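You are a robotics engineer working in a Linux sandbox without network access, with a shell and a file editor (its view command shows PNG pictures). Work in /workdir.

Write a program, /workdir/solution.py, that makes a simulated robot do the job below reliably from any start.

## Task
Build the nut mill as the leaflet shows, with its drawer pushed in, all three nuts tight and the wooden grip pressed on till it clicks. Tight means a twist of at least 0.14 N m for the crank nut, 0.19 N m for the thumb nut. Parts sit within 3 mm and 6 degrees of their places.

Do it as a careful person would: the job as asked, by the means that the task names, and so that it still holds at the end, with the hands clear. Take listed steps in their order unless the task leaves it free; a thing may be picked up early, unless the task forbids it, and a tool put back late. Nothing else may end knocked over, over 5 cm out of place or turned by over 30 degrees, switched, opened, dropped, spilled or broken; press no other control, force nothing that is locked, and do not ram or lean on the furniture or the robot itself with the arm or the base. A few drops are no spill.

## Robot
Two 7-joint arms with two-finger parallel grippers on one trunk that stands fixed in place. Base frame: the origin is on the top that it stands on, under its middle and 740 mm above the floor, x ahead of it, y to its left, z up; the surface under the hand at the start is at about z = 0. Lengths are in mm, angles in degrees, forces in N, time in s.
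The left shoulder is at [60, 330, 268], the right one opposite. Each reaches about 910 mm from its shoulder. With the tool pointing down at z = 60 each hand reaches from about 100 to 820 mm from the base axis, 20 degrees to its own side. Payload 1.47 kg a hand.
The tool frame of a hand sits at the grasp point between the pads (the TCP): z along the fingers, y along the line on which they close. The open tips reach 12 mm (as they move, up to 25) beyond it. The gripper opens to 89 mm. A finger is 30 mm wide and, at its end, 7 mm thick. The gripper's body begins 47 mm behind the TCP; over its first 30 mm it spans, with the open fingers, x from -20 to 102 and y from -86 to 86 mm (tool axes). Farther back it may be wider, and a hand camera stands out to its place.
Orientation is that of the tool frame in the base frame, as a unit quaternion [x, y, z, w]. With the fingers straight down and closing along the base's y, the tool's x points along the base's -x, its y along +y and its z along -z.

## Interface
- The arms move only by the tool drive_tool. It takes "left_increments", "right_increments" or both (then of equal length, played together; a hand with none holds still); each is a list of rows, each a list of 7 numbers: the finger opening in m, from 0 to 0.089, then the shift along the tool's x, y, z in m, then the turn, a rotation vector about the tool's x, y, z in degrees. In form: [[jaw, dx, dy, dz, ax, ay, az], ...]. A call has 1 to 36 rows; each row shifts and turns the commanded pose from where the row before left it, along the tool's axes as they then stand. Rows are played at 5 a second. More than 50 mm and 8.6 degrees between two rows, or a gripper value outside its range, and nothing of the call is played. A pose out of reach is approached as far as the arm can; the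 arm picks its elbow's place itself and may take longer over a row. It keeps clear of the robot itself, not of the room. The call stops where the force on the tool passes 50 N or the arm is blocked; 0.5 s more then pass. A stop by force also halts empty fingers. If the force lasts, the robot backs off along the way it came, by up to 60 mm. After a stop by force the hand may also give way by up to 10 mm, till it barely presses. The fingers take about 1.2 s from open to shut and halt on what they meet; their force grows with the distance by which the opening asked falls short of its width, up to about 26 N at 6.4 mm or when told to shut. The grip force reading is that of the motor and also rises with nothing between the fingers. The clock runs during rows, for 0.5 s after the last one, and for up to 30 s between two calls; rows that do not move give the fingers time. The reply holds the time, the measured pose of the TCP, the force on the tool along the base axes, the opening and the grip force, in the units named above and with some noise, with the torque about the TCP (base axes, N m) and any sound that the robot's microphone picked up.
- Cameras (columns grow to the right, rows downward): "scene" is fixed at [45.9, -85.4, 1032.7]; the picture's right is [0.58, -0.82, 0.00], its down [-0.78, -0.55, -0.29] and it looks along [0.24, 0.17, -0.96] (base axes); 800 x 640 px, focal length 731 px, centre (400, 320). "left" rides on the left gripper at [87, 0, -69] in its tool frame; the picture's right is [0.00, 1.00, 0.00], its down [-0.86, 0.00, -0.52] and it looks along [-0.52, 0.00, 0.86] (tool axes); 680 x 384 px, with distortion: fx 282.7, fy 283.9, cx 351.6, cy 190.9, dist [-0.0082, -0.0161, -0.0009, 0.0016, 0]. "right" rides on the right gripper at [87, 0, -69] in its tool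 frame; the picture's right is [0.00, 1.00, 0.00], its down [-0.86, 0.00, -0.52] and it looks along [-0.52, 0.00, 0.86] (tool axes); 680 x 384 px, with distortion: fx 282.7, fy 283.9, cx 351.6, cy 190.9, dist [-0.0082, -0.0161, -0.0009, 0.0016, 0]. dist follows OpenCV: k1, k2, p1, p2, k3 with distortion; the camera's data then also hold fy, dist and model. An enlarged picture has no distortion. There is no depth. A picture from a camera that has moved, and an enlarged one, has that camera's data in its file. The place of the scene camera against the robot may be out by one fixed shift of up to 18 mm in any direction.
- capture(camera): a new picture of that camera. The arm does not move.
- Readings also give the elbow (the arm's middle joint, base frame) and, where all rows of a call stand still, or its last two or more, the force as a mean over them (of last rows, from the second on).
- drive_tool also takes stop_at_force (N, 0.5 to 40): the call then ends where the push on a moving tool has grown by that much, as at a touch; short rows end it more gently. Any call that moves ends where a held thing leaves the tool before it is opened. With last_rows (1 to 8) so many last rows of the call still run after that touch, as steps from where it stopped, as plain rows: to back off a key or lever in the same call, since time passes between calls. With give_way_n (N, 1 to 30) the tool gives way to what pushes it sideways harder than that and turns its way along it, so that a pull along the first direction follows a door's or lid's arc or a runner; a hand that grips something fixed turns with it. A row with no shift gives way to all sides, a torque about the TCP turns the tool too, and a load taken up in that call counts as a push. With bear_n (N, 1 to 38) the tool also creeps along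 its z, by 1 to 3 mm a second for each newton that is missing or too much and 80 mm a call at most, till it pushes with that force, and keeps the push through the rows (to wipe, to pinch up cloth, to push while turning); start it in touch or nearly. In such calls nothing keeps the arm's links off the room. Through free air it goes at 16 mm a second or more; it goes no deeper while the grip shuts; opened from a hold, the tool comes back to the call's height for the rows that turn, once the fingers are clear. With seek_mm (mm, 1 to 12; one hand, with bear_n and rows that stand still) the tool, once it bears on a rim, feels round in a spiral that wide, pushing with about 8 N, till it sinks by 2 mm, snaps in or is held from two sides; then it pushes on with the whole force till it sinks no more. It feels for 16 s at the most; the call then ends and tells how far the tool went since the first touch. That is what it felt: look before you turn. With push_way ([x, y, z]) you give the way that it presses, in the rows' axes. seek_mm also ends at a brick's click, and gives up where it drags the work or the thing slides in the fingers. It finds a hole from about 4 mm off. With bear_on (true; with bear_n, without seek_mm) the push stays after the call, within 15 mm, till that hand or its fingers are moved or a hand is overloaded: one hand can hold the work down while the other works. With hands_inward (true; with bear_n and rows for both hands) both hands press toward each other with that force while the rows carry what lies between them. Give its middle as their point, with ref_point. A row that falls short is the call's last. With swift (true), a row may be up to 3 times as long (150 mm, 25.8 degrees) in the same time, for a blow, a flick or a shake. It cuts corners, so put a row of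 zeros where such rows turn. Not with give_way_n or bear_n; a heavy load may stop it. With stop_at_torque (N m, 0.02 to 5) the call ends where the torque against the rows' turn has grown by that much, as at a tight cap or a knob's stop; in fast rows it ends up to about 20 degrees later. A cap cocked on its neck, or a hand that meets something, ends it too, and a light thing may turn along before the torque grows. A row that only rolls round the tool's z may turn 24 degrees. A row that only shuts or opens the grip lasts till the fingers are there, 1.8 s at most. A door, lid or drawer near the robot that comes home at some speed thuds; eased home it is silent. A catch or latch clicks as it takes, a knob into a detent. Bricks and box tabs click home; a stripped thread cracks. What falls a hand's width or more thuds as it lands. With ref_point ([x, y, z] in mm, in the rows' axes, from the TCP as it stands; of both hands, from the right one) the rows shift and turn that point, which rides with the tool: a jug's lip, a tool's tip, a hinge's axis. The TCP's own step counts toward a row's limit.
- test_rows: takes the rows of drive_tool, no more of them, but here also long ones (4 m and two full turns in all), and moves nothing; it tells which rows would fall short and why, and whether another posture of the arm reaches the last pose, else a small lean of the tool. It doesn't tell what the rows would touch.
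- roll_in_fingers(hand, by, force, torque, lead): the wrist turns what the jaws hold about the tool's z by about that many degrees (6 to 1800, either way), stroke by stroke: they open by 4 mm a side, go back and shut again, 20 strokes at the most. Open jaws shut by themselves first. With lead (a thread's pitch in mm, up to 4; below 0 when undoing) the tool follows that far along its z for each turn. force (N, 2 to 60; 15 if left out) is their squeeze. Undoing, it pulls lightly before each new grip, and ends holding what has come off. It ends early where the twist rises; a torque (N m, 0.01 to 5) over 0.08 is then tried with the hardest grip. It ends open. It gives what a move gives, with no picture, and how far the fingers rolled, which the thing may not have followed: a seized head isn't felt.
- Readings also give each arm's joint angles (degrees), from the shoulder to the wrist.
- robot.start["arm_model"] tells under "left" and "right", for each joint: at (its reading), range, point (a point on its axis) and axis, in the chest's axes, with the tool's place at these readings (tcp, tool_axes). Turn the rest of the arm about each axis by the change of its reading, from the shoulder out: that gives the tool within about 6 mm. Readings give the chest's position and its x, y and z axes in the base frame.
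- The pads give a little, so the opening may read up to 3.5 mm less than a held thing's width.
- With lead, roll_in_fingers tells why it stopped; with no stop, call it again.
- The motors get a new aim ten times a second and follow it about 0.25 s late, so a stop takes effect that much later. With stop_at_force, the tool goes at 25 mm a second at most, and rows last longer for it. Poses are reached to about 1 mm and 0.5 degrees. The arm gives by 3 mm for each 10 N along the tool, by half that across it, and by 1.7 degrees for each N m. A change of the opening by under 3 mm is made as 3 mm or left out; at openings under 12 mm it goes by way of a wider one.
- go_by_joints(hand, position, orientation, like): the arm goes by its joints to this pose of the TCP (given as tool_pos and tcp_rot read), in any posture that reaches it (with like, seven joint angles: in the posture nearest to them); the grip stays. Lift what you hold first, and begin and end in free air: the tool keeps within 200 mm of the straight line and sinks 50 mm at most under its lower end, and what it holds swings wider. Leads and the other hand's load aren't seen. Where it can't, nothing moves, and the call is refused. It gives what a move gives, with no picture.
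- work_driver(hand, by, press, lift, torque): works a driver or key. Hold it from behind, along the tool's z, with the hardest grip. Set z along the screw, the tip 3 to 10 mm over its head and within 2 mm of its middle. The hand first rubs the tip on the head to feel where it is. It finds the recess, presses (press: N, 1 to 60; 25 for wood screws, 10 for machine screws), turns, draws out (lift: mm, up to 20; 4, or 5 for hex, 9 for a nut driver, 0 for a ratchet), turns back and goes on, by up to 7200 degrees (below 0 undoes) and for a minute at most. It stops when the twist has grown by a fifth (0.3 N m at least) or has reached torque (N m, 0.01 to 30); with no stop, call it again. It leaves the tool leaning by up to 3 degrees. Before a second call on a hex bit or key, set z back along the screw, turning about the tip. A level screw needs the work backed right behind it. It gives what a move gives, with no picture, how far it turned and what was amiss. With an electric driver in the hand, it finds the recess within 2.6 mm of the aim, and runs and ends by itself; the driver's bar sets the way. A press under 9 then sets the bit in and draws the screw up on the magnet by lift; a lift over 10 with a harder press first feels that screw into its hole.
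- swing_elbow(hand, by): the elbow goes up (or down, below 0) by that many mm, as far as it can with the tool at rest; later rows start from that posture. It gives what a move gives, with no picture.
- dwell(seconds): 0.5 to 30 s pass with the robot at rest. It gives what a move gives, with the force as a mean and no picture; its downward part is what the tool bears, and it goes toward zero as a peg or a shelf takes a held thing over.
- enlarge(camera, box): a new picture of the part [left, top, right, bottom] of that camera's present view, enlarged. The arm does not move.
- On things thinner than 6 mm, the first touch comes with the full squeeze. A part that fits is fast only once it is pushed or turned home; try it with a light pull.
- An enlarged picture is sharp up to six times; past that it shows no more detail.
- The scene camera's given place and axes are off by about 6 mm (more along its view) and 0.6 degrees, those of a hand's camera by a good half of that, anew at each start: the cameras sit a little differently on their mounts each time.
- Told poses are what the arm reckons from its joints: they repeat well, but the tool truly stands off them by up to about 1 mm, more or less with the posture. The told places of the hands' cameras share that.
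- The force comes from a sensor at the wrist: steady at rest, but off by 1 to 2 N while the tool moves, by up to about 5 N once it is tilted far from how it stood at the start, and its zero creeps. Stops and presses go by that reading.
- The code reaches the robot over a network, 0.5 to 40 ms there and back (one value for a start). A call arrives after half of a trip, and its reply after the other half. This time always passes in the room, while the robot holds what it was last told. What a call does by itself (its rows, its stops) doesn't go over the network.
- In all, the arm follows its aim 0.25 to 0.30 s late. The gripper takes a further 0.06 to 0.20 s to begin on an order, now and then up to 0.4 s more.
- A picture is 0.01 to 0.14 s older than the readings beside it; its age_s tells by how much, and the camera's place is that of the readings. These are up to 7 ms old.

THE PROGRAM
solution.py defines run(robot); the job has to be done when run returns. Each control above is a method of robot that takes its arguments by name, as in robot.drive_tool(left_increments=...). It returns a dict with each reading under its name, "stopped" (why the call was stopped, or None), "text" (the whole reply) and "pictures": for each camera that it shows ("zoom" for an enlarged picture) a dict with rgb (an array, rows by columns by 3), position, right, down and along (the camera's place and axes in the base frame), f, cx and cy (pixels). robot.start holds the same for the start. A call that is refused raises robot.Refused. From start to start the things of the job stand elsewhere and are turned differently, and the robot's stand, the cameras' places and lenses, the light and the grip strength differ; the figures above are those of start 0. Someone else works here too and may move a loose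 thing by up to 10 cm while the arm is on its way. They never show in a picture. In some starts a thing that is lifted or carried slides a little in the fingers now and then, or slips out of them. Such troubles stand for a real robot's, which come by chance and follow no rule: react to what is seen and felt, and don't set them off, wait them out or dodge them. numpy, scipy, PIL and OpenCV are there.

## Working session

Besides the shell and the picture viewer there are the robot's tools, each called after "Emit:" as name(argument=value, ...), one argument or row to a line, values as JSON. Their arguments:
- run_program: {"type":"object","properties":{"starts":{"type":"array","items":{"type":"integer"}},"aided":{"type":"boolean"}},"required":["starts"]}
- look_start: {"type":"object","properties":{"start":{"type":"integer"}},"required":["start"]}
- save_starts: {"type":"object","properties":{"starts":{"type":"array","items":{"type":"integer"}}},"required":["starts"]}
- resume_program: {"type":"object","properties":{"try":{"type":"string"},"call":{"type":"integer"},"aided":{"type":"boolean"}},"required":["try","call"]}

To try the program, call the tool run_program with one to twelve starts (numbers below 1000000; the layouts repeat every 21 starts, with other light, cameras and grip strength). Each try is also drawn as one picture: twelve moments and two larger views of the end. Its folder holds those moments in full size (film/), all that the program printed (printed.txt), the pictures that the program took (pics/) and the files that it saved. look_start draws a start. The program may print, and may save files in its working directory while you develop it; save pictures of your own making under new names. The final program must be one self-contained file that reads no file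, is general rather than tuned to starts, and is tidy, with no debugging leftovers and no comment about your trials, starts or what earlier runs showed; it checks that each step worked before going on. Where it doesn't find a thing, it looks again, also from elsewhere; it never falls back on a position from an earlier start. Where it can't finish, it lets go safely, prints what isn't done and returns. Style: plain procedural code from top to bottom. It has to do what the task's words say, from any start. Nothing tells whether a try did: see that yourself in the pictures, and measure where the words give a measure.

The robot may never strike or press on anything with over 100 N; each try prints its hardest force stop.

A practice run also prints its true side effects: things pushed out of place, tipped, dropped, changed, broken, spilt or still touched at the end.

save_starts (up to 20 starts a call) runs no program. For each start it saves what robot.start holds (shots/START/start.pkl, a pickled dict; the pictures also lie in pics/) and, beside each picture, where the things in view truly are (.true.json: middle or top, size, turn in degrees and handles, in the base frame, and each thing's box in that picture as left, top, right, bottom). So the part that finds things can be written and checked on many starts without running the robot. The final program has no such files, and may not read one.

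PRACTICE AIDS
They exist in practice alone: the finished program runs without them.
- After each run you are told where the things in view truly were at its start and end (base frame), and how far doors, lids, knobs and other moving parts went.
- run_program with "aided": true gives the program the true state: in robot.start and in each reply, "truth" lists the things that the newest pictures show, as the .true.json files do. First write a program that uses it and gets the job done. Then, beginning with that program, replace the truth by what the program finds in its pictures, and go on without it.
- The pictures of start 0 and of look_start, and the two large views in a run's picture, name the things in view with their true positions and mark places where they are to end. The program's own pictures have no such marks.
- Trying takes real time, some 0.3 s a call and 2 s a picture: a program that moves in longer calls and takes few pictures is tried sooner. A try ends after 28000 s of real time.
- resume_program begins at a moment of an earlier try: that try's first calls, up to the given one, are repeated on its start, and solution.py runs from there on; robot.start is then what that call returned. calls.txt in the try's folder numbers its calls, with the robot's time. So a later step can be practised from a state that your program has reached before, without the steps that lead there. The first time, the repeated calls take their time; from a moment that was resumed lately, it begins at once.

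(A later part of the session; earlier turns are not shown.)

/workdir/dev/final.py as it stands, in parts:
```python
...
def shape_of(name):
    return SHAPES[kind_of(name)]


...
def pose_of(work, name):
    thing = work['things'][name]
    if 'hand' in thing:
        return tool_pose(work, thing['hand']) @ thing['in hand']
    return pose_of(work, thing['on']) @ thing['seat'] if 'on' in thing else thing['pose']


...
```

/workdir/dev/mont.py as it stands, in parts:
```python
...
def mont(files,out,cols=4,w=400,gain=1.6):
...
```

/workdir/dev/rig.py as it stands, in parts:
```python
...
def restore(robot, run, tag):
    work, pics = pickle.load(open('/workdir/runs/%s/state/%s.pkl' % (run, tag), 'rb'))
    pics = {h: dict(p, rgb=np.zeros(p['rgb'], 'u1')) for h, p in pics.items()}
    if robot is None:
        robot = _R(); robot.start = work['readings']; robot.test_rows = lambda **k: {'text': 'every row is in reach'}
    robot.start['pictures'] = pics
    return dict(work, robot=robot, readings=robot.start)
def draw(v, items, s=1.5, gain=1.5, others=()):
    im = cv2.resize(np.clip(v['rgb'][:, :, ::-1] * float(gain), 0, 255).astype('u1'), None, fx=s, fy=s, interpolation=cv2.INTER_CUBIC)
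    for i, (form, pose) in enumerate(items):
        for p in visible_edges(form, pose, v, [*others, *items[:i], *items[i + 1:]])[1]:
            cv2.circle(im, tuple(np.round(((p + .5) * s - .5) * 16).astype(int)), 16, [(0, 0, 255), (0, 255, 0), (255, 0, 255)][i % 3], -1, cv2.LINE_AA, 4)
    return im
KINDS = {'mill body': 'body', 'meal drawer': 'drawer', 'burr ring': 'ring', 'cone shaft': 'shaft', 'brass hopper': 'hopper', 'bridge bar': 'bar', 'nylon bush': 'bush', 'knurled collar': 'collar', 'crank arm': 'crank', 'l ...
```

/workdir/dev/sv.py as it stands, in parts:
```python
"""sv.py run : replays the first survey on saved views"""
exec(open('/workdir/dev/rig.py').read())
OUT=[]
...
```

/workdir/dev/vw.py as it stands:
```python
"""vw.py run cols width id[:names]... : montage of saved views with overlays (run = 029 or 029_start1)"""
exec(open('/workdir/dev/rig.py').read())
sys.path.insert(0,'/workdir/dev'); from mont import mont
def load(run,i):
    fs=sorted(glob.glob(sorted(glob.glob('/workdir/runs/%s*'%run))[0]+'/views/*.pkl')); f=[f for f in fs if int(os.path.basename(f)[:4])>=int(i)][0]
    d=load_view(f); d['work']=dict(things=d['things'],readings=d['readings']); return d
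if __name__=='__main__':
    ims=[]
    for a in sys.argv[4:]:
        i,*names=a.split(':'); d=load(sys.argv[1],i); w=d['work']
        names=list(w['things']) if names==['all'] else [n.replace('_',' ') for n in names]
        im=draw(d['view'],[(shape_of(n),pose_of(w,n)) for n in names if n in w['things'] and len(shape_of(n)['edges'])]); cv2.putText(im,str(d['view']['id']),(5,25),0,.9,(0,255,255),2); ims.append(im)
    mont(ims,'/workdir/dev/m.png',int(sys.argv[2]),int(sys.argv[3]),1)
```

View /workdir/dev/m.png

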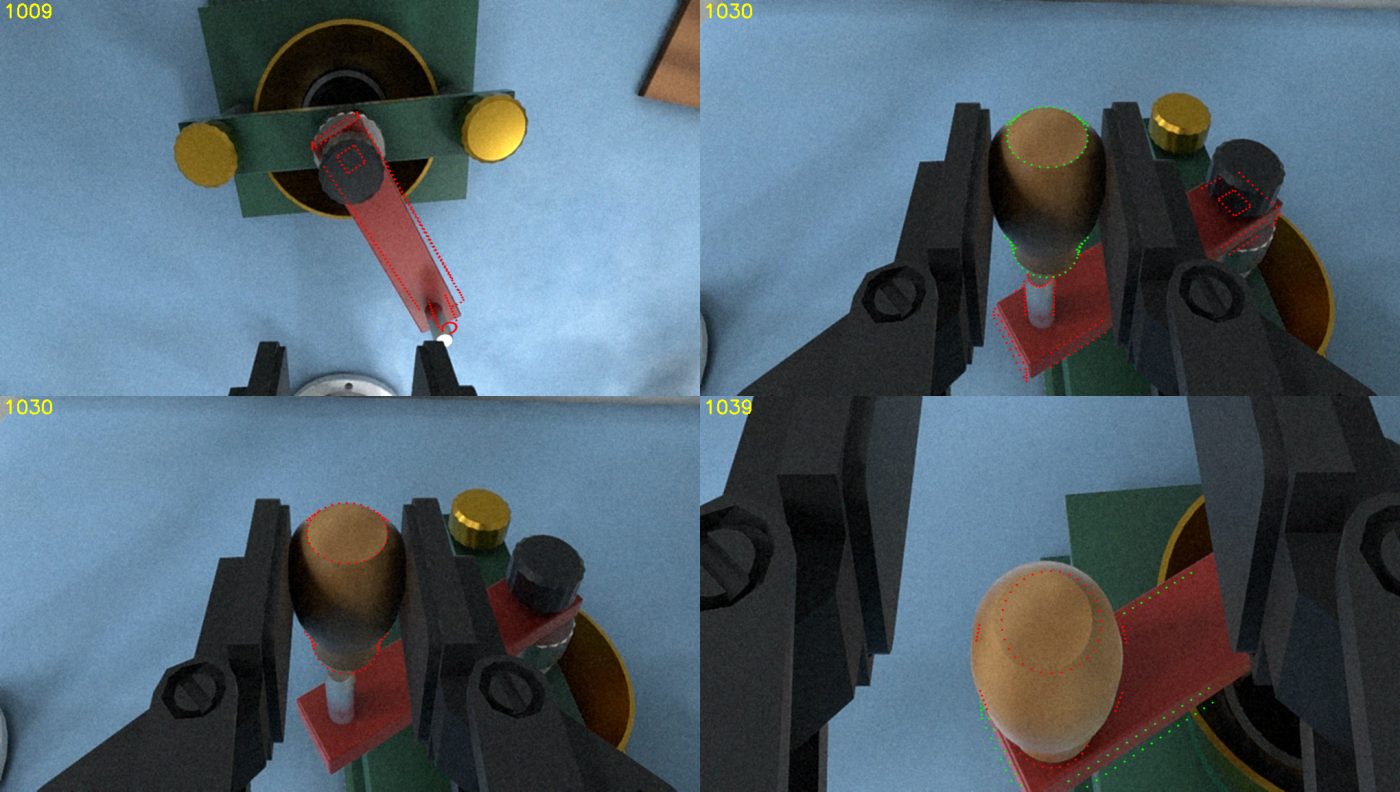

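View /workdir/runs/040_start58/film.png

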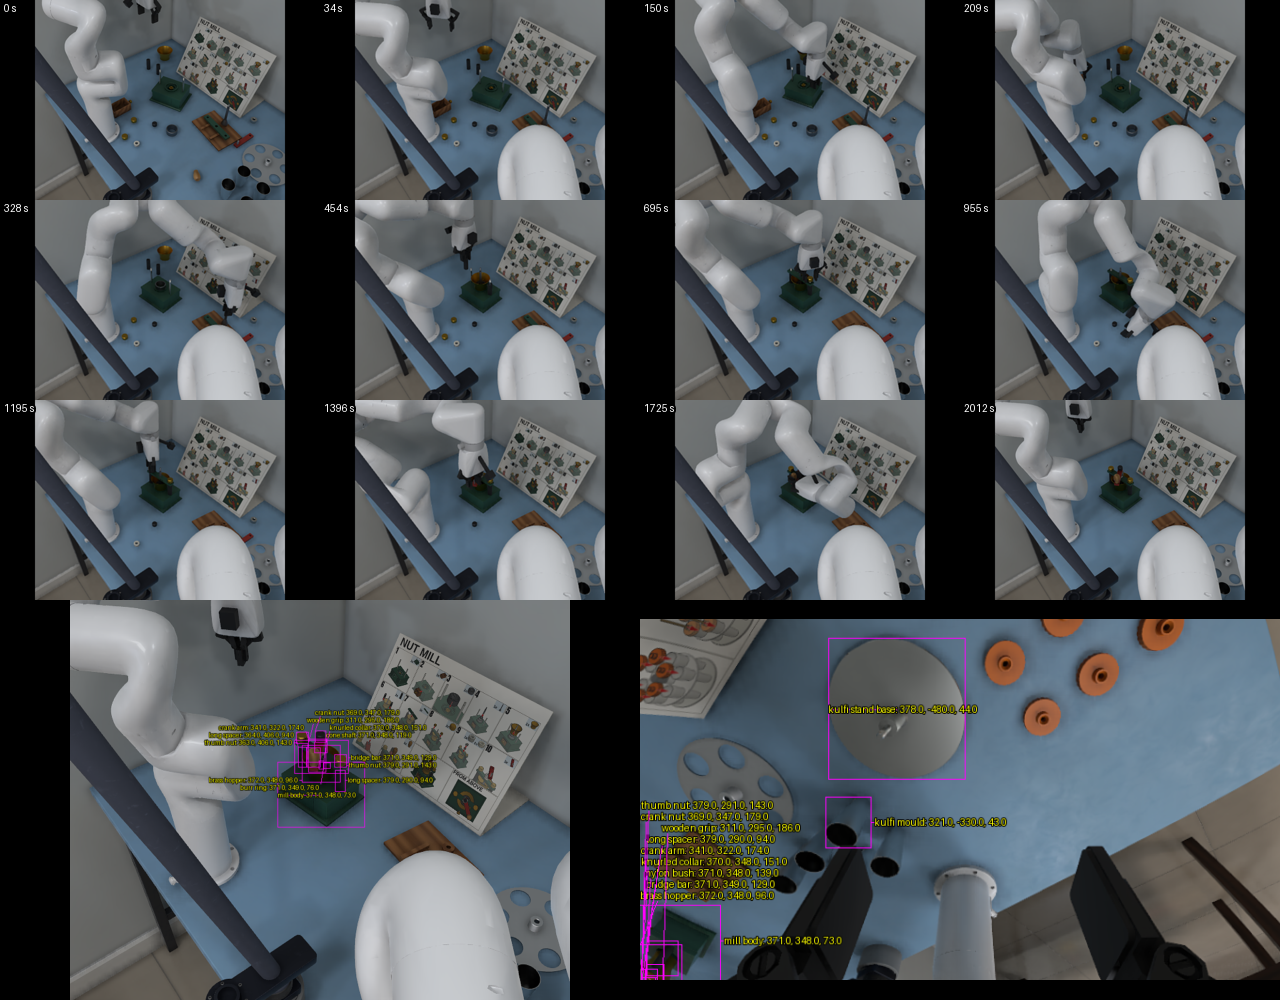

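```bash
cd /workdir; cat > dev/t9.py <<'E'
exec(open('/workdir/dev/rig.py').read())
for run,tags in (('040_start42',['step13','step14','step16']),('040_start53',['step13','step14','step16']),('040_start58',['step13','step14','mishap1150','mishap1428'])):
    for t in tags:
        w=restore(None,run,t)
        print(run,t,repr(w['heard']))
        for o in w['truth']:
            if o['name'] in ('wooden grip','crank arm','crank nut','cone shaft','knurled collar'): print('    ',{k:v for k,v in o.items() if k not in('box','boxes')})
E
python dev/t9.py | cut -c1-220
```

```text
040_start42 step13 ''
     {'name': 'cone shaft', 'centre': [352.0, 52.0, 119.0], 'size': [29.0, 29.0, 124.0], 'yaw': -94.0, 'tilt': 1, 'foot_top_z': [57.0, 181.0]}
     {'name': 'knurled collar', 'centre': [352.0, 52.0, 151.0], 'size': [28.0, 27.0, 15.0], 'yaw': -46.0, 'tilt': 0, 'foot_top_z': [144.0, 159.0]}
     {'name': 'crank arm', 'centre': [356.0, 14.0, 175.0], 'size': [97.0, 20.0, 32.0], 'yaw': -84.0, 'tilt': 2, 'foot_top_z': [157.0, 192.0]}
     {'name': 'wooden grip', 'centre': [170.0, -308.0, 12.0], 'size': [26.0, 26.0, 40.0], 'yaw': -109.0, 'tilt': 81, 'foot_top_z': [-7.0, 31.0]}
     {'name': 'crank nut', 'centre': [353.0, 51.0, 179.0], 'size': [22.0, 22.0, 18.0], 'yaw': -131.0, 'tilt': 1, 'foot_top_z': [170.0, 188.0]}
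040_start42 step14 ''
     {'name': 'cone shaft', 'centre': [352.0, 52.0, 119.0], 'size': [29.0, 29.0, 124.0], 'yaw': -94.0, 'tilt': 1, 'foot_top_z': [57.0, 181.0]}
     {'name': 'knurled collar', 'centre': [352.0, 52.0, 151.0], 'size': [28.0, 27.0, 15.0], 'yaw': -46.0, 'tilt': 0, 'foot_top_z': [144.0, 159.0]}
     {'name': 'crank arm', 'centre': [356.0, 13.0, 175.0], 'size': [97.0, 20.0, 32.0], 'yaw': -85.0, 'tilt': 2, 'foot_top_z': [157.0, 192.0]}
     {'name': 'wooden grip', 'centre': [360.0, -25.0, 188.0], 'size': [26.0, 26.0, 40.0], 'yaw': -172.0, 'tilt': 2, 'foot_top_z': [168.0, 209.0]}
     {'name': 'crank nut', 'centre': [353.0, 51.0, 179.0], 'size': [22.0, 22.0, 18.0], 'yaw': -130.0, 'tilt': 1, 'foot_top_z': [170.0, 188.0]}
040_start42 step16 'heard: snap'
     {'name': 'cone shaft', 'centre': [352.0, 52.0, 119.0], 'size': [29.0, 29.0, 124.0], 'yaw': -63.0, 'tilt': 1, 'foot_top_z': [57.0, 181.0]}
     {'name': 'knurled collar', 'centre': [352.0, 52.0, 151.0], 'size': [28.0, 27.0, 15.0], 'yaw': -45.0, 'tilt': 0, 'foot_top_z': [144.0, 159.0]}
     {'name': 'crank arm', 'centre': [374.0, 20.0, 175.0], 'size': [97.0, 20.0, 32.0], 'yaw': -55.0, 'tilt': 2, 'foot_top_z': [157.0, 192.0]}
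     {'name': 'wooden grip', 'centre': [396.0, -12.0, 187.0], 'size': [26.0, 26.0, 40.0], 'yaw': -162.0, 'tilt': 2, 'foot_top_z': [167.0, 208.0]}
     {'name': 'crank nut', 'centre': [353.0, 51.0, 179.0], 'size': [22.0, 22.0, 18.0], 'yaw': -100.0, 'tilt': 1, 'foot_top_z': [170.0, 188.0]}
040_start53 step13 ''
     {'name': 'cone shaft', 'centre': [400.0, 71.0, 119.0], 'size': [29.0, 29.0, 124.0], 'yaw': -97.0, 'tilt': 2, 'foot_top_z': [57.0, 181.0]}
     {'name': 'knurled collar', 'centre': [400.0, 71.0, 151.0], 'size': [28.0, 27.0, 15.0], 'yaw': -139.0, 'tilt': 0, 'foot_top_z': [144.0, 159.0]}
     {'name': 'crank arm', 'centre': [402.0, 32.0, 175.0], 'size': [97.0, 20.0, 32.0], 'yaw': -87.0, 'tilt': 2, 'foot_top_z': [156.0, 193.0]}
     {'name': 'wooden grip', 'centre': [286.0, -214.0, 12.0], 'size': [26.0, 26.0, 40.0], 'yaw': 130.0, 'tilt': 81, 'foot_top_z': [-7.0, 31.0]}
     {'name': 'crank nut', 'centre': [400.0, 70.0, 179.0], 'size': [22.0, 22.0, 18.0], 'yaw': -113.0, 'tilt': 2, 'foot_top_z': [170.0, 189.0]}
040_start53 step14 ''
     {'name': 'cone shaft', 'centre': [399.0, 71.0, 119.0], 'size': [29.0, 29.0, 124.0], 'yaw': -97.0, 'tilt': 1, 'foot_top_z': [57.0, 181.0]}
     {'name': 'knurled collar', 'centre': [400.0, 71.0, 151.0], 'size': [28.0, 27.0, 15.0], 'yaw': -139.0, 'tilt': 0, 'foot_top_z': [144.0, 159.0]}
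     {'name': 'crank arm', 'centre': [401.0, 32.0, 174.0], 'size': [97.0, 20.0, 32.0], 'yaw': -87.0, 'tilt': 3, 'foot_top_z': [156.0, 193.0]}
     {'name': 'wooden grip', 'centre': [403.0, -7.0, 188.0], 'size': [26.0, 26.0, 40.0], 'yaw': -83.0, 'tilt': 3, 'foot_top_z': [167.0, 208.0]}
     {'name': 'crank nut', 'centre': [400.0, 70.0, 179.0], 'size': [22.0, 22.0, 18.0], 'yaw': -112.0, 'tilt': 2, 'foot_top_z': [170.0, 189.0]}
040_start53 step16 'heard: snap'
     {'name': 'cone shaft', 'centre': [398.0, 72.0, 119.0], 'size': [29.0, 29.0, 124.0], 'yaw': -156.0, 'tilt': 2, 'foot_top_z': [57.0, 181.0]}
     {'name': 'knurled collar', 'centre': [397.0, 72.0, 151.0], 'size': [28.0, 27.0, 15.0], 'yaw': -138.0, 'tilt': 0, 'foot_top_z': [144.0, 159.0]}
     {'name': 'crank arm', 'centre': [362.0, 54.0, 174.0], 'size': [97.0, 20.0, 32.0], 'yaw': -153.0, 'tilt': 4, 'foot_top_z': [155.0, 193.0]}
     {'name': 'wooden grip', 'centre': [327.0, 37.0, 186.0], 'size': [26.0, 26.0, 40.0], 'yaw': -117.0, 'tilt': 4, 'foot_top_z': [165.0, 206.0]}
     {'name': 'crank nut', 'centre': [396.0, 71.0, 179.0], 'size': [22.0, 22.0, 18.0], 'yaw': -171.0, 'tilt': 2, 'foot_top_z': [170.0, 189.0]}
040_start58 step13 ''
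     {'name': 'cone shaft', 'centre': [371.0, 348.0, 119.0], 'size': [29.0, 29.0, 124.0], 'yaw': -67.0, 'tilt': 1, 'foot_top_z': [57.0, 181.0]}
     {'name': 'knurled collar', 'centre': [371.0, 348.0, 151.0], 'size': [28.0, 27.0, 15.0], 'yaw': -64.0, 'tilt': 0, 'foot_top_z': [144.0, 159.0]}
     {'name': 'crank arm', 'centre': [339.0, 327.0, 175.0], 'size': [97.0, 20.0, 32.0], 'yaw': -147.0, 'tilt': 2, 'foot_top_z': [157.0, 192.0]}
     {'name': 'wooden grip', 'centre': [218.0, -61.0, 12.0], 'size': [26.0, 26.0, 40.0], 'yaw': 119.0, 'tilt': 81, 'foot_top_z': [-7.0, 31.0]}
     {'name': 'crank nut', 'centre': [370.0, 347.0, 179.0], 'size': [22.0, 22.0, 18.0], 'yaw': 92.0, 'tilt': 1, 'foot_top_z': [170.0, 188.0]}
040_start58 step14 ''
     {'name': 'cone shaft', 'centre': [370.0, 348.0, 119.0], 'size': [29.0, 29.0, 124.0], 'yaw': -67.0, 'tilt': 1, 'foot_top_z': [57.0, 181.0]}
     {'name': 'knurled collar', 'centre': [370.0, 348.0, 151.0], 'size': [28.0, 27.0, 15.0], 'yaw': -64.0, 'tilt': 0, 'foot_top_z': [144.0, 159.0]}
     {'name': 'crank arm', 'centre': [337.0, 327.0, 174.0], 'size': [97.0, 20.0, 32.0], 'yaw': -148.0, 'tilt': 3, 'foot_top_z': [156.0, 193.0]}
     {'name': 'wooden grip', 'centre': [304.0, 306.0, 188.0], 'size': [26.0, 26.0, 40.0], 'yaw': -69.0, 'tilt': 3, 'foot_top_z': [167.0, 208.0]}
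     {'name': 'crank nut', 'centre': [369.0, 347.0, 179.0], 'size': [22.0, 22.0, 18.0], 'yaw': 92.0, 'tilt': 1, 'foot_top_z': [170.0, 189.0]}
040_start58 mishap1150 ''
     {'name': 'cone shaft', 'centre': [371.0, 348.0, 119.0], 'size': [29.0, 29.0, 124.0], 'yaw': -61.0, 'tilt': 1, 'foot_top_z': [57.0, 181.0]}
     {'name': 'knurled collar', 'centre': [370.0, 348.0, 151.0], 'size': [28.0, 27.0, 15.0], 'yaw': -62.0, 'tilt': 0, 'foot_top_z': [144.0, 159.0]}
     {'name': 'crank arm', 'centre': [337.0, 327.0, 174.0], 'size': [97.0, 20.0, 32.0], 'yaw': -147.0, 'tilt': 3, 'foot_top_z': [155.0, 193.0]}
     {'name': 'wooden grip', 'centre': [304.0, 305.0, 187.0], 'size': [26.0, 26.0, 40.0], 'yaw': -66.0, 'tilt': 3, 'foot_top_z': [166.0, 207.0]}
     {'name': 'crank nut', 'centre': [369.0, 347.0, 179.0], 'size': [22.0, 22.0, 18.0], 'yaw': 98.0, 'tilt': 1, 'foot_top_z': [170.0, 189.0]}
040_start58 mishap1428 ''
     {'name': 'cone shaft', 'centre': [371.0, 348.0, 119.0], 'size': [29.0, 29.0, 124.0], 'yaw': -52.0, 'tilt': 1, 'foot_top_z': [57.0, 181.0]}
     {'name': 'knurled collar', 'centre': [370.0, 348.0, 151.0], 'size': [28.0, 27.0, 15.0], 'yaw': -55.0, 'tilt': 0, 'foot_top_z': [144.0, 159.0]}
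     {'name': 'crank arm', 'centre': [340.0, 324.0, 174.0], 'size': [97.0, 20.0, 32.0], 'yaw': -142.0, 'tilt': 4, 'foot_top_z': [154.0, 193.0]}
     {'name': 'wooden grip', 'centre': [308.0, 299.0, 186.0], 'size': [26.0, 26.0, 40.0], 'yaw': -60.0, 'tilt': 4, 'foot_top_z': [166.0, 207.0]}
     {'name': 'crank nut', 'centre': [369.0, 347.0, 179.0], 'size': [22.0, 22.0, 18.0], 'yaw': 107.0, 'tilt': 1, 'foot_top_z': [170.0, 189.0]}
```

```bash
cd /workdir; cat > dev/l.sh <<'E'
#!/bin/bash
# l.sh RUN 'start pattern' lines [width]
grep -v '^ *File\|~~\|\^\^\|no route\|refused\|CHECKPOINT' /workdir/runs/$1/log.txt | grep -m1 -A$3 "$2" | cut -c1-${4:-170}
E
chmod +x dev/l.sh; dev/l.sh 040_start52 "STEP grip" 45; echo; dev/l.sh 040_start44 "STEP collar" 25
```

```text
STEP grip 913 MB 286
   crank [448.  243.9 158. ] y-165.4 t0.2 0.67
   measure grip [240.1 127.    9.4] y-144.7 t82.0 moved [-1.4  1.  -0. ] 3.2 score ['0.42']
#926 gripped grip t1658 [219.6 112.5  29.2] h36 F [-0.1, -0.6, 0.8] op 25.6 cpu137
   held grip [-0.1  0.1 -0. ] 0.36
   peek [-111.2   -0.1  105.7]
   aim pin [440.  241.5 158. ] y-165.4 t0.0 moved [-8.  -2.4  0. ] 0.0 0.00
MISHAP the crank is not where it was
STEP make_safe 933 MB 286
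   slid? grip [0.1 0.  0. ] [-0.  -0.1  0. ] 0.89 [0.1 0.  0. ] [ 0.  -0.4  0. ] 0.89 true [ 1.2 -0.3  0.8]
   #935 go_by_joints: heard: thud, thud
   #935 go_by_joints: stopped (left hand): the held thing left the tool; the commanded pose is now the measured one
MISHAP the left hand was stopped (left hand): the held thing left the tool; the commanded pose is now the measured one
STEP survey 935 MB 286
   still there body 0.36 0.4720280793232427
   still there board 0.59 0.1673788192052199
STEP grip 1017 MB 287
   crank [448.9 244.1 158.1] y-165.5 t0.4 0.65
   peek [-111.5   -0.6  105.9]
   aim pin [440.9 241.7 158. ] y-165.5 t0.0 moved [-8.  -2.4  0. ] 0.0 0.00
MISHAP the crank is not where it was
STEP make_safe 1023 MB 287
MISHAP the grip is not in the fingers
STEP survey 1023 MB 287
   still there body 0.39 0.04458257437219739
   still there board 0.60 0.10549201036088028
   found grip [523.2 508.4   9.4] y-135.8 t82.0 0.52
STEP grip 1104 MB 287
   crank [447.7 244.1 157.9] y-165.3 t0.3 0.66
   measure grip [522.5 508.5   9.4] y-135.6 t82.0 moved [-0.7  0.1 -0. ] 0.1 score ['0.44']
#1123 gripped grip t1792 [500.7 488.   30. ] h44 F [-0.6, -0.3, 0.8] op 25.6 cpu164
   held grip [-0.1  0.1 -0. ] 0.39
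   peek [-110.6    0.4  106. ]
   aim pin [439.7 241.7 158. ] y-165.3 t0.0 moved [-8.  -2.4  0. ] 0.0 0.00
MISHAP the crank is not where it was
STEP make_safe 1130 MB 287
   slid? grip [-0.  0. -0.] [-0. -0.  0.] 0.83 [-0.1  0.   0.2] [-0.  -0.3  0.2] 0.84 true [ 0.  -0.4 -0.3]
   slid? grip [0. 0. 0.] [-0.  0.  0.] 0.74 [-0.1  0.   0.2] [-0.  -0.4  0.1] 0.76 true [ 0.6  0.3 -0. ]
#1138 set down grip short -0.4 t1808 [311.3 335.1  29.6] h30 F [-0.8, -0.2, 1.3] op 25.6 cpu167
STEP survey 1140 MB 287
   still there body 0.36 0.3254310655117778
   still there board 0.66 0.11167162704217504
   still there grip 0.40 0.9379987510677614
STEP grip 1219 MB 296
   crank [448.  243.8 157.9] y-165.3 t0.3 0.66
   measure grip [337.2 349.7   9.4] y-149.6 t82.0 moved [-0.8  0.2 -0. ] 0.1 score ['0.43']

STEP collar 582 MB 262
   measure collar [103.1 258.3  -0. ] y0.0 t0.0 moved [-0.8  0.6  0. ] 0.0 score ['0.66']
#595 gripped collar t1023 [115.9 236.6  27.6] h120 F [2.0, -3.4, 3.4] op 24.0 cpu108
   held collar [ 0.5 -0.1  0.7] 0.14
   #597 drive_tool: stopped in row 4 (left hand): the held thing left the tool; the commanded pose is now the measured one
MISHAP the collar is not in the fingers
STEP make_safe 606 MB 262
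STEP survey 607 MB 262
   still there body 0.28 0.9067991056923681
   still there board 0.43 0.40429454029678935
   still there crank 0.47 0.5852747966682597
   still there crank nut 0.34 0.17626947236880697
   still there grip 0.34 1.6103466529695991
   measure collar [105.1 285.8  13.8] y145.0 t90.0 moved [-4.1 -1.3 -0. ] 9.5 score ['0.13']
   measure collar [107.3 269.8   0. ] y-0.0 t0.0 moved [-1.   2.7  0. ] 0.0 score ['0.15']
STEP collar 698 MB 267
MISHAP the collar is not to be seen
STEP make_safe 698 MB 267
STEP survey 699 MB 267
   still there body 0.33 0.30691220168392913
   still there board 0.44 0.25348146023300744
   still there crank 0.52 0.4586176471958993
   still there crank nut 0.38 0.5606113604606319
   still there grip 0.54 0.34604677567129344
   found collar [100.3 262.   13.8] y-151.0 t90.0 0.28
STEP collar 779 MB 267
```

```bash
cd /workdir; python - <<'E'
exec(open('/workdir/dev/vw.py').read().split("if __name__")[0])
ims=[]
for run,i,names in (('040_start52',930,['crank','grip']),('040_start52',1127,['crank','grip']),('040_start44',587,['collar']),('040_start44',596,['collar'])):
    d=load(run,i); w=d['work']
    im=draw(d['view'],[(shape_of(n),pose_of(w,n)) for n in names if n in w['things']]); cv2.putText(im,str(d['view']['id']),(5,25),0,.9,(0,255,255),2); ims.append(im)
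mont(ims,'/workdir/dev/m.png',2,700,1)
E
```

```text
(no output)
```

View /workdir/dev/m.png

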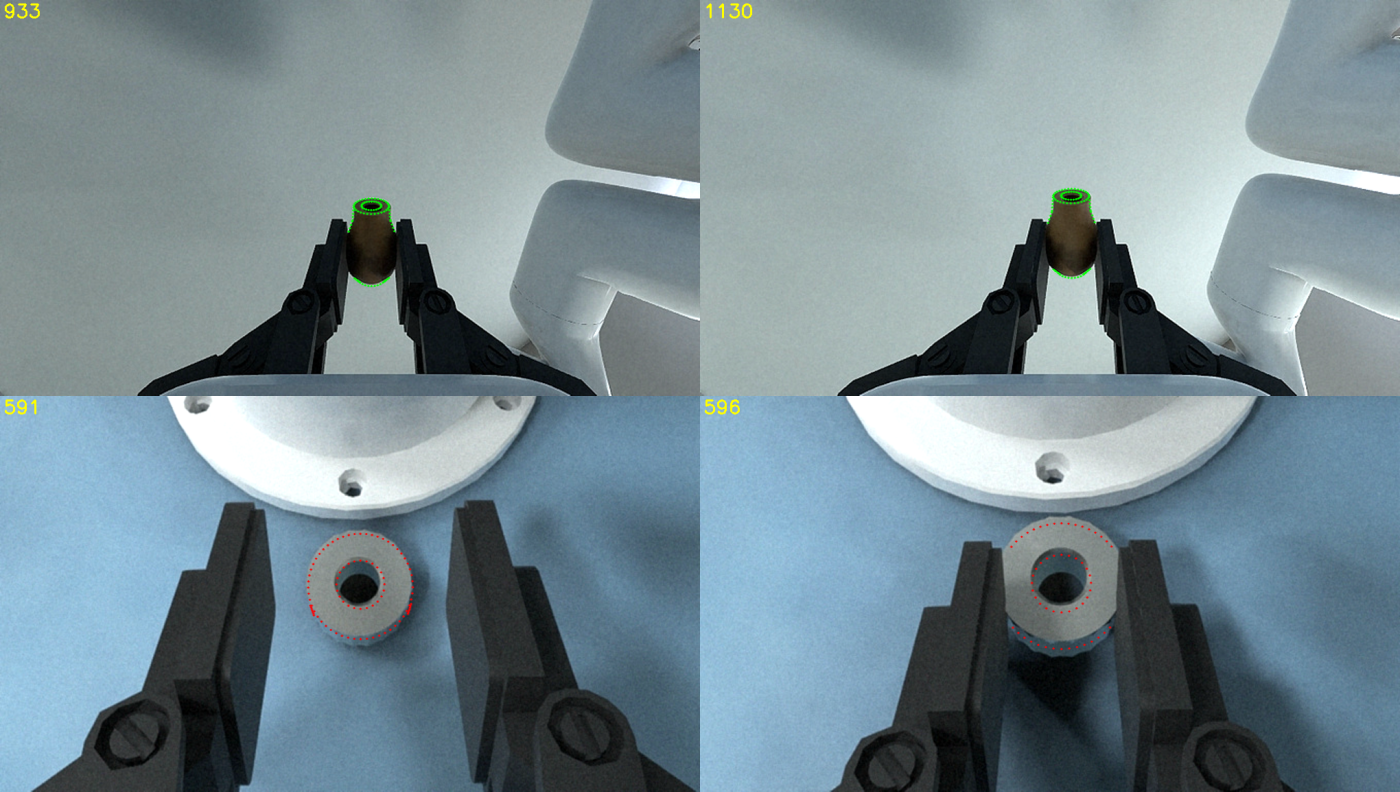

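```bash
cd /workdir; cat src/45_routes.py
```

```text
# ---------------------------------------------------------------------------------------------
# The arms' postures
# ---------------------------------------------------------------------------------------------

# From shoulder to elbow, wrist and grasp point, each in the axes of its own link.
UPPER_ARM, FOREARM, HAND = np.array([(52.5, 0, 293), (-77.5, 0, 342.5), (-76, 0, 246.8)])
# Balls (x, y, z, radius) that fill the left elbow and forearm, in the forearm's axes.
BALLS = np.array([(0, 0, 0, 58), (0, 50, 0, 52), (0, 95, 0, 48), (-55, 70, 60, 52), (-77, 20, 130, 52),
                  (-77, 0, 200, 52), (-77, 0, 270, 68), (-77, 0, 342, 68)], float)
ACROSS = np.array([0, 1.0, 0])


def side_of(hand):
    return 1 if hand == 'left' else -1


def other_hand(hand):
    return HANDS[hand == 'left']


def spins(axis, angles):
    return Rotation.from_rotvec(np.outer(angles, axis), degrees=True).as_matrix()


def units(vectors):
    return vectors / np.linalg.norm(vectors, axis=-1, keepdims=True)


def angle_of(sine, cosine):
    return np.degrees(np.arctan2(sine, cosine))


def joints_of(work, hand):
    return np.array(work['readings'][hand + '_joint angles'])


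def arm_at(work, hand, postures):
    """The tool's poses and the arm's balls for rows of joint angles."""
    turns = list(map(spins, [-side_of(hand) * UP, ACROSS] * 4, np.transpose(postures)))
    upper = turns[0] @ turns[1] @ turns[2]
    fore = upper @ turns[3]
    wrist = fore @ turns[4] @ turns[5]
    elbows, tools = work['shoulder'][hand] + upper @ UPPER_ARM, np.tile(np.eye(4), (len(upper), 1, 1))
    tools[:, :3, :3], tools[:, :3, 3] = wrist @ turns[6] * (-1, -1, 1), elbows + fore @ FOREARM + wrist @ HAND
    balls = np.tile(BALLS * (1, side_of(hand), 1, 1), (len(upper), 1, 1))
    balls[..., :3] = elbows[:, None] + balls[..., :3] @ fore.transpose(0, 2, 1)
    return tools, balls


def postures_for(work, hand, pose):
    """Rows of joint angles that take the tool to the pose, and how far each tips the elbow aside."""
    upper_length, fore_length = np.linalg.norm([UPPER_ARM, FOREARM], axis=1)
    out, axes = pose[:3, 3] - work['shoulder'][hand], pose[:3, :3] * (-1, -1, 1)
    roll = wrap(angle_of(*(np.cross(UP, out) @ axes)[:2]) + np.arange(0, 360, 5))
    wrist = axes @ spins(UP, -roll)
    way = out - wrist @ HAND
    span = np.linalg.norm(way, axis=1)
    able = (span > 100) & (span < upper_length + fore_length - 12)
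    span, way = span.clip(100, upper_length + fore_length - 12), units(way)
    at_wrist = np.arccos((span ** 2 + fore_length ** 2 - upper_length ** 2) / (2 * span * fore_length))
    at_shoulder = np.arccos((span ** 2 + upper_length ** 2 - fore_length ** 2) / (2 * span * upper_length))
    dip = at_wrist - np.arctan(FOREARM[0] / FOREARM[2])
    bend = np.degrees(dip + at_shoulder + np.arctan(UPPER_ARM[0] / UPPER_ARM[2]))
    # The elbow has to stand so that the forearm is square to the wrist's hinge.
    top = units(UP - way[:, 2:] * way)
    aside = np.cross(top, way)
    along, above, beside = ((wrist[:, :, 1] * axis).sum(1) for axis in (way, top, aside))
    cosine = along / np.tan(dip) / np.hypot(above, beside)
    swivel = np.arctan2(beside, above) - np.sign(beside) * np.arccos(cosine.clip(-1, 1))
    raised = np.cos(swivel)[:, None] * top + np.sin(swivel)[:, None] * aside
    hinge, forward = np.cross(raised, way), np.cos(dip)[:, None] * way - np.sin(dip)[:, None] * raised
    fore = np.stack([np.cross(hinge, forward), hinge, forward], -1)
    upper, last = fore @ spins(ACROSS, -bend), fore.transpose(0, 2, 1) @ wrist
    ahead = np.where(upper[:, 2, 0] > 0, -1, 1)
    postures = np.c_[angle_of(ahead * upper[:, 1, 2], ahead * upper[:, 0, 2]),
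                     ahead * np.degrees(np.arccos(upper[:, 2, 2].clip(-1, 1))),
                     angle_of(ahead * upper[:, 2, 1], -ahead * upper[:, 2, 0]), bend,
                     angle_of(-last[:, 0, 1], last[:, 1, 1]), angle_of(-last[:, 2, 0], last[:, 2, 2]), roll]
    postures[:, ::2] *= -side_of(hand)
    able &= np.abs(cosine) < 1
    return postures[able], np.degrees(swivel[able])


def wall_room(work, low, high):
    """How far boxes with those corners stay from the walls."""
    (_, right), (back, left) = work['table']
    return np.minimum.reduce([back - high[..., 0], left - high[..., 1], low[..., 1] - right])


def arm_room(work, balls):
    """For each posture, how far its balls stay from the walls and the mast."""
    centres, radii = balls[..., :3], balls[..., 3:]
    mast = np.linalg.norm(centres[..., :2], axis=-1) - radii[..., 0] - 55
    return np.minimum(wall_room(work, centres - radii, centres + radii), mast).min(1)


def good_postures(work, hand, pose, like=None):
    """The joint angles that will do for the pose, each with its strain, the best first."""
    postures, swivel = postures_for(work, hand, pose)
    if not len(postures):
        return []
    low, high = work['ranges'][hand].T
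    slack, room = np.minimum(postures - low, high - postures).min(1), arm_room(work, arm_at(work, hand, postures)[1])
    strain = ((swivel / 25) ** 2 + (postures[:, 2] / 70) ** 2 + (postures[:, 4] / 100) ** 2 + (postures[:, 6] / 130) ** 4
              + (1 - slack / 15).clip(0) ** 2 + (1.6 - room / 55).clip(0) ** 2)
    able = (slack > 3) & (room > 8) & (np.abs(swivel) < 60) & (np.abs(postures[:, 4]) < 100)
    order = np.argsort(strain if like is None else strain + (((postures - like) / 20) ** 2).sum(1))
    return [(postures[i], strain[i]) for i in order if able[i]]


def best_posture(work, hand, pose, like=None):
    return next(iter(good_postures(work, hand, pose, like)), (None, np.inf))


def followed(work, hand, joints, poses):
    """The postures that the arm takes, from the given one on, when its tool is led through the poses."""
    postures, starts = [joints], [arm_at(work, hand, [joints])[0][0], *poses]
    for start, end in zip(starts, poses):
        for step in between(start, end, 25, 12):
            tools = np.vstack([arm_at(work, hand, joints + np.eye(8, 7, -1) / 100)[0], [step]])
            changes = np.c_[tools[1:, :3, 3] - tools[0, :3, 3], spin_of(tools[1:, :3, :3] @ tools[0, :3, :3].T)]
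            joints = joints + np.linalg.pinv(changes[:7].T) @ changes[7] / 100
        postures.append(joints)
    return np.array(postures)


def wall_gaps(work, hand, joints, poses):
    """The room that the arm has in the given posture and at each of the poses that it is led through."""
    return arm_room(work, arm_at(work, hand, followed(work, hand, joints, poses))[1])


# ---------------------------------------------------------------------------------------------
# Room to move
# ---------------------------------------------------------------------------------------------

ROOMY = 25
# About how far the hand goes for a degree of each joint.
LEVERS = np.array([8, 6, 4, 5, 4, 4, 1.5])


def around(cloud, place, reach):
    return cloud[(np.abs(cloud[:, 0] - place[0]) < reach) & (np.abs(cloud[:, 1] - place[1]) < reach)]


def room_round(form, pose, cloud):
    """How far the shape is from the cloud, up to ROOMY."""
    (low, high), (x, y, z, doubt) = extent(form, pose), cloud.T
    reach = doubt + ROOMY
    near = cloud[(z + reach > low[2]) & (x + reach > low[0]) & (x - reach < high[0]) & (y + reach > low[1]) & (y - reach < high[1])]
    points, reach = carry(inverse(pose), near[:, :3]), near[:, 3:] + ROOMY
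    inside = ((points + reach > form['low']) & (points - reach < form['high'])).all(1)
    return np.min(distance_to(form, points[inside]) - near[inside, 3], initial=ROOMY)


def hand_room(work, pose, opening, cloud, load=None):
    """How far a hand and its load (a shape and its pose in the tool) stay from cloud, walls and table."""
    form = hand_shape(opening)
    low, high = extent(form, pose)
    room = min(room_round(form, pose, cloud), 6 * low[2], wall_room(work, low, high) - 5)
    return min(room, room_round(load[0], pose @ load[1], cloud)) if load else room


def forearm_room(work, hand, balls, cloud):
    """How far the balls of one posture stay from the cloud, the arm's own base left aside."""
    tall = cloud[cloud[:, 2] + cloud[:, 3] > (balls[:, 2] - balls[:, 3]).min() - ROOMY]
    tall = tall[np.linalg.norm(tall[:, :2] - work['shoulder'][hand][:2], axis=1) > 70]
    gaps = cdist(balls[:, :3], tall[:, :3]) - balls[:, 3:] - tall[:, 3]
    return min(np.min(gaps, initial=ROOMY), arm_room(work, balls[None])[0])


def shoulder_balls(work, hand, joints):
    across = spin(-side_of(hand) * joints[0] * UP) @ ACROSS
    return np.c_[work['shoulder'][hand] + np.outer((-60, 0, 60), across), np.full(3, 62)]


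def upper_arm(work, hand):
    """Balls (x, y, z, radius) that fill an arm from its shoulder to its elbow, as it stands."""
    return np.linspace((*work['shoulder'][hand], 110), (*work['readings'][hand + '_elbow'], 68), 4)


def awkwardness(work, hand, pose, opening, cloud, height=0, load=None):
    """How ill a pose suits the hand, coming straight down to it from that height; infinite if it won't do."""
    joints, strain = best_posture(work, hand, pose)
    if np.isinf(strain):
        return np.inf
    room = forearm_room(work, hand, arm_at(work, hand, [joints])[1][0], cloud)
    cloud = np.vstack([around(cloud, pose[:3, 3], 400), shoulder_balls(work, hand, joints), upper_arm(work, other_hand(hand))])
    for z in spread(0, height, 18):
        room = min(room, hand_room(work, shifted(pose, z * UP), opening, cloud, load))
        if room < 1:
            return np.inf
    return 12 / room + strain


def fits(work, hand, pose, opening, cloud, height=0, load=None):
    return np.isfinite(awkwardness(work, hand, pose, opening, cloud, height, load))


def ranked(options, cost):
    """The options of finite cost, the cheapest first."""
    costs = [cost(option) for option in options]
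    return [options[i] for i in np.argsort(costs, kind='stable') if np.isfinite(costs[i])]


def load_of(work, hand):
    name = held_by(work, hand)
    return name and (shape_of(name), work['things'][name]['in hand'])


def arm_cloud(work, hand):
    """Points (x, y, z, radius) that stand for an arm and its hand as they are."""
    balls = arm_at(work, hand, [joints_of(work, hand)])[1][0]
    skin = carry(tool_pose(work, hand), surface(hand_shape(opening_of(work, hand)))[::3])
    return np.vstack([upper_arm(work, hand), balls + (0, 0, 0, 10), np.c_[skin, np.full(len(skin), 3)]])


def plain_routes(work, hand, first, last):
    """Lists of postures that lead from one posture to another: straight, and ever higher up, across and down."""
    start, goal = arm_at(work, hand, [first, last])[0]

    def raised(pose, joints, height):
        return [best_posture(work, hand, shifted(pose, (height - pose[2, 3]) * UP), joints)[0]] if height > pose[2, 3] + 5 else []

    lower, higher = sorted((start[2, 3], goal[2, 3]))
    if gap_between(start, goal) < 70 or lower > 160:
        yield [first, last]
    for height in (max(higher, 160), max(higher, 160) + 40, 250, 290, 330):
        route = [first, *raised(start, first, height), *raised(goal, last, height), last]
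        if all(joints is not None for joints in route):
            yield route


def winding_route(work, hand, first, last, is_open):
    """Feels for a route from both of its ends, straight up at first and then at random, till the two meet."""
    trees, dice = ([[first]], [[last]]), np.random.default_rng(0)
    for turn in range(360):
        near, far = trees[::(-1) ** turn]
        branch = near[-1] if turn < 12 else near[dice.integers(len(near))]
        pose = arm_at(work, hand, branch[-1:])[0][0]
        x, y, z, yaw = (0, 0, 30, 0) if turn < 12 else dice.uniform((-150, -150, -20, -70), (150, 150, 120, 70)) * dice.uniform(0.2, 1)
        pose = pose_at(pose[:3, 3] + (x, y, z), spin((0, 0, yaw)) @ pose[:3, :3])
        joints = best_posture(work, hand, pose, branch[-1])[0] if pose[2, 3] < 380 else None
        if joints is not None and is_open([branch[-1], joints]):
            near.append([*branch, joints])
            other = min(far, key=lambda route: np.abs(route[-1] - joints) @ LEVERS)
            if is_open([joints, other[-1]]):
                return (near[-1] + other[::-1])[::(-1) ** turn]
    return None


def steps_through(stops, rates):
    """Postures on the way through the stops, so close that the change of the joints times the rates is under 1."""
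    return np.vstack([np.linspace(a, b, int(np.abs(b - a) @ rates) + 2)[1:] for a, b in zip(stops, stops[1:])])


def find_route(work, hand, goal, onward):
    """Postures that lead through free air from the present one to the goal, and let the tool go onward; or None."""
    load, first = load_of(work, hand), joints_of(work, hand)
    cloud = np.vstack([obstacles(work), arm_cloud(work, other_hand(hand))])
    opening = max(opening_of(work, hand), work['jaw'][hand])
    postures = good_postures(work, hand, goal, best_posture(work, hand, onward[0])[0] if len(onward) else None)
    last = next((joints for joints, _ in postures[:8] if wall_gaps(work, hand, joints, onward).min() > 8), None)

    def room(pose, balls):
        return min(hand_room(work, pose, opening, cloud, load), forearm_room(work, hand, balls, cloud))

    def free(pose, balls):
        """Away from the route's ends, the hand has to stay high and keep more room."""
        height = min(end[2, 3] - 15 + max(gap_between(pose, end) - 50, 0) for end, _ in ends)
        need = min(min(gap - 1, 6) + gap_between(pose, end) / 10 for end, gap in ends)
        return pose[2, 3] > min(height, 125) and room(pose, balls) >= min(need, 12)

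    def is_open(route):
        poses, balls = arm_at(work, hand, steps_through(route, LEVERS / 22))
        return all(map(free, poses[3::6], balls[3::6])) and all(map(free, poses, balls))

    if last is None:
        return None
    ends = [(pose, room(pose, balls)) for pose, balls in zip(*arm_at(work, hand, [first, last]))]
    if ends[1][1] < -3:
        return None
    return next(filter(is_open, plain_routes(work, hand, first, last)), None) or winding_route(work, hand, first, last, is_open)


def take_posture(work, hand, joints):
    """Moves the arm's joints to those angles; tells whether the robot would."""
    pose = arm_at(work, hand, [joints])[0][0]
    try:
        reply = call(work, 'go_by_joints', hand=hand, position=pose[:3, 3].tolist(), like=joints.tolist(),
                     orientation=Rotation.from_matrix(pose[:3, :3]).as_quat().tolist())
    except work['robot'].Refused as refusal:
        log('   refused', hand, P(pose), joints, str(refusal)[:140])
        return False
    if reply['stopped']:
        raise RuntimeError(f'the {hand} hand was {reply["stopped"]}')
    return True


def travel(work, hand, goal, onward=()):
    """Takes the hand to the goal if there is a way; tells whether it is there and can go on through the onward poses."""
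    route = find_route(work, hand, goal, onward)
    if route is None:
        log('   no route', hand, P(goal))
        return False
    for leg in zip(route, route[1:]):
        if not [take_posture(work, hand, joints) for joints in steps_through(leg, LEVERS / 650)][-1]:
            return False
    if not held_by(work, hand) and abs(opening_of(work, hand) - work['jaw'][hand]) > 2:
        set_jaw(work, hand, work['jaw'][hand])
    rows = rows_through(work, hand, onward)
    return not rows or 'every row is in reach' in call(work, 'test_rows', **{hand + '_increments': rows})['text']


def station(hand, x, y, heading, pitch):
    """A tool pose high over the table for the left hand, or its mirror image for the right one."""
    return pose_at((x, side_of(hand) * y, 300), tool_axes(side_of(hand) * heading, pitch))


def park(work, hand):
    """Takes the hand up and out of the other one's way."""
    for x, y, heading in ((320, 560, 40), (390, 330, 0), (350, 300, 0)):
        goal = station(hand, x, y, heading, 0)
        miss = inverse(tool_pose(work, hand)) @ goal
        if np.linalg.norm(miss[:3, 3]) < 5 and np.linalg.norm(spin_of(miss[:3, :3])) < 5 or travel(work, hand, goal):
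            return
    raise RuntimeError(f'there is no way back for the {hand} hand')
```

```bash
cd /workdir; dev/l.sh 040_start57 "STEP fit_drawer" 48 190; echo; grep -n "MISHAP" runs/040_start45/log.txt runs/040_start51/log.txt | cut -c1-140
```

```text
STEP fit_drawer 97 MB 296
   plan [2, 4] to [361.2 472.3  -0. ] y-109.9 t0.0 blockers []
   measure body [328.  438.3   0. ] y-75.4 t0.0 moved [-0.1 -0.4  0. ] 0.1 score ['0.63']
   #106 drive_tool: stopped in row 4 (left hand): the force on the tool changed by as much as was asked; the commanded pose now lies on the row's line, as far along as the tool got
#106 dragged 39.8 t126 [314.4 499.9 103. ] h-30 F [-0.5, 7.8, -0.3] op 7.6 cpu68
   measure body [327.2 443.2   0. ] y-77.5 t0.0 moved [-1.8  0.9  0. ] -0.3 score ['0.61']
   plan [2, 4] to [361.4 475.8   0. ] y-111.9 t0.0 blockers []
   measure body [327.4 443.    0. ] y-77.3 t0.0 moved [ 0.3 -0.2  0. ] 0.2 score ['0.64']
   #116 drive_tool: stopped in row 4 (left hand): the force on the tool changed by as much as was asked; the commanded pose now lies on the row's line, as far along as the tool got
#116 dragged 41.4 t141 [315.8 503.2 103.7] h-32 F [1.2, 9.7, 0.2] op 7.6 cpu70
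   measure body [326.8 446.3   0. ] y-78.4 t0.0 moved [-1.4  0.4  0. ] 0.1 score ['0.62']
   plan [2, 4] to [361.5 478.3   0. ] y-112.8 t0.0 blockers []
   measure body [327.  446.2   0. ] y-78.4 t0.0 moved [ 0.2 -0.   0. ] -0.1 score ['0.63']
   #130 drive_tool: stopped in row 4 (left hand): the force on the tool changed by as much as was asked; the commanded pose now lies on the row's line, as far along as the tool got
#130 dragged 37.0 t159 [318.5 510.6 103.7] h-33 F [0.3, 7.4, 0.0] op 7.6 cpu72
   measure body [327.2 453.9   0. ] y-81.1 t0.0 moved [-1.6  1.4  0. ] -0.0 score ['0.65']
   plan [0, 4] to [343.7 498.1   0. ] y-102.4 t0.0 blockers []
   measure body [326.9 453.9   0. ] y-81.0 t0.0 moved [-0.3  0.   0. ] 0.0 score ['0.68']
   #140 drive_tool: stopped in row 4 (left hand): the force on the tool changed by as much as was asked; the commanded pose now lies on the row's line, as far along as the tool got
#140 dragged 37.7 t175 [317.  518.4 104.5] h9 F [-4.2, 11.3, -0.1] op 7.6 cpu74
   measure body [325.4 461.2   0. ] y-81.0 t0.0 moved [-0.4  0.1  0. ] 0.1 score ['0.64']
   plan [0, 4] to [341.8 505.5   0. ] y-102.3 t0.0 blockers []
   measure body [325.6 461.4   0. ] y-80.7 t0.0 moved [0.2 0.2 0. ] 0.2 score ['0.65']
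   #150 drive_tool: stopped in row 6 (left hand): the force on the tool changed by as much as was asked; the commanded pose now lies on the row's line, as far along as the tool got
#150 dragged 30.5 t190 [313.  532.8 104.1] h9 F [-4.2, 11.2, -0.2] op 7.6 cpu76
   measure body [322.8 476.1   0. ] y-80.8 t0.0 moved [-0.5  0.4  0. ] -0.0 score ['0.62']
   plan [0] to [315.5 520.5   0. ] y-80.8 t0.0 blockers ['crank']
   measure crank [210.7 440.4  -0. ] y-151.4 t0.1 moved [ 0.3  0.3 -0.1] -0.1 score ['0.78']
#171 gripped crank t218 [186.4 427.4  30.2] h-152 F [-0.1, 0.5, -0.3] op 20.0 cpu77
   held crank [0.1 0.  0.1] 0.69
   slid? crank [ 0.1  0.1 -0. ] [-0.   0.   0.1] 0.89 [ 0.1  0.1 -0.1] [-0.1  0.1  0.1] 0.89 true [-0.1  0.4  0.4]
#181 set down crank short -0.1 t232 [259.5 145.5  30.2] h-90 F [0.2, -0.2, -0.6] op 20.0 cpu79
   plan [0] to [315.5 520.5   0. ] y-80.8 t0.0 blockers []
   measure body [322.8 475.5   0. ] y-80.7 t0.0 moved [ 0.  -0.5  0. ] 0.1 score ['0.69']
   #193 drive_tool: stopped in row 4 (left hand): the force on the tool changed by as much as was asked; the commanded pose now lies on the row's line, as far along as the tool got
#193 dragged 40.0 t250 [312.2 537.7 104.7] h9 F [-4.4, 10.2, -0.1] op 7.6 cpu80
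   measure body [321.7 480.5   0. ] y-80.7 t0.0 moved [-0.3 -0.   0. ] -0.0 score ['0.64']
   plan [0] to [314.4 524.9   0. ] y-80.7 t0.0 blockers ['drawer']
   measure drawer [254.  661.7  -0. ] y2.0 t0.0 moved [ 1.1 -0.8  0. ] 0.0 score ['0.44', '0.08']
#209 gripped drawer t270 [254.5 642.7  36.3] h92 F [-0.3, 0.0, 0.2] op 55.2 cpu81
   held drawer [-0.1  0.  -0. ] 0.38
   slid? drawer [0. 0. 0.] [0. 0. 0.] 0.75 [-0. -0.  0.] [0.2 0.  0.1] 0.75 true [-7.1 -1.9 -0.7]
#216 set down drawer short 0.1 t277 [230.7 678.5  36.3] h60 F [-0.3, -0.1, 0.5] op 55.2 cpu82
   plan [0] to [314.4 524.9   0. ] y-80.7 t0.0 blockers []
   measure body [321.5 480.5   0. ] y-80.6 t0.0 moved [-0.2 -0.   0. ] 0.1 score ['0.68']
   #230 drive_tool: stopped in row 7 (left hand): the force on the tool changed by as much as was asked; the commanded pose now lies on the row's line, as far along as the tool got
#230 dragged 28.8 t297 [308.7 553.6 104.1] h10 F [-3.8, 9.4, 0.0] op 7.6 cpu84
   measure body [318.1 496.6   0. ] y-80.2 t0.0 moved [-0.8  0.1  0. ] 0.4 score ['0.62']
   plan [0] to [310.5 540.9   0. ] y-80.2 t0.0 blockers []

runs/040_start45/log.txt:55:MISHAP something lies before the slot
runs/040_start45/log.txt:104:MISHAP the ring is not in the fingers
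runs/040_start45/log.txt:224:MISHAP the thumb nut 2 is not in the fingers
runs/040_start45/log.txt:258:MISHAP the thumb nut 2 is not seen on its thread
runs/040_start45/log.txt:278:MISHAP the thumb nut 2 is not to be seen
runs/040_start45/log.txt:298:MISHAP the thumb nut 2 is not to be seen
runs/040_start45/log.txt:318:MISHAP the thumb nut 2 is not to be seen
runs/040_start51/log.txt:161:MISHAP the thumb nut 2 is not to be seen
runs/040_start51/log.txt:250:MISHAP the crank nut is not where it was
runs/040_start51/log.txt:284:MISHAP the crank nut cannot be taken as it has to be held
runs/040_start51/log.txt:318:MISHAP the crank nut cannot be taken as it has to be held
runs/040_start51/log.txt:352:MISHAP the crank nut cannot be taken as it has to be held
runs/040_start51/log.txt:371:MISHAP the crank nut is not where it was
```

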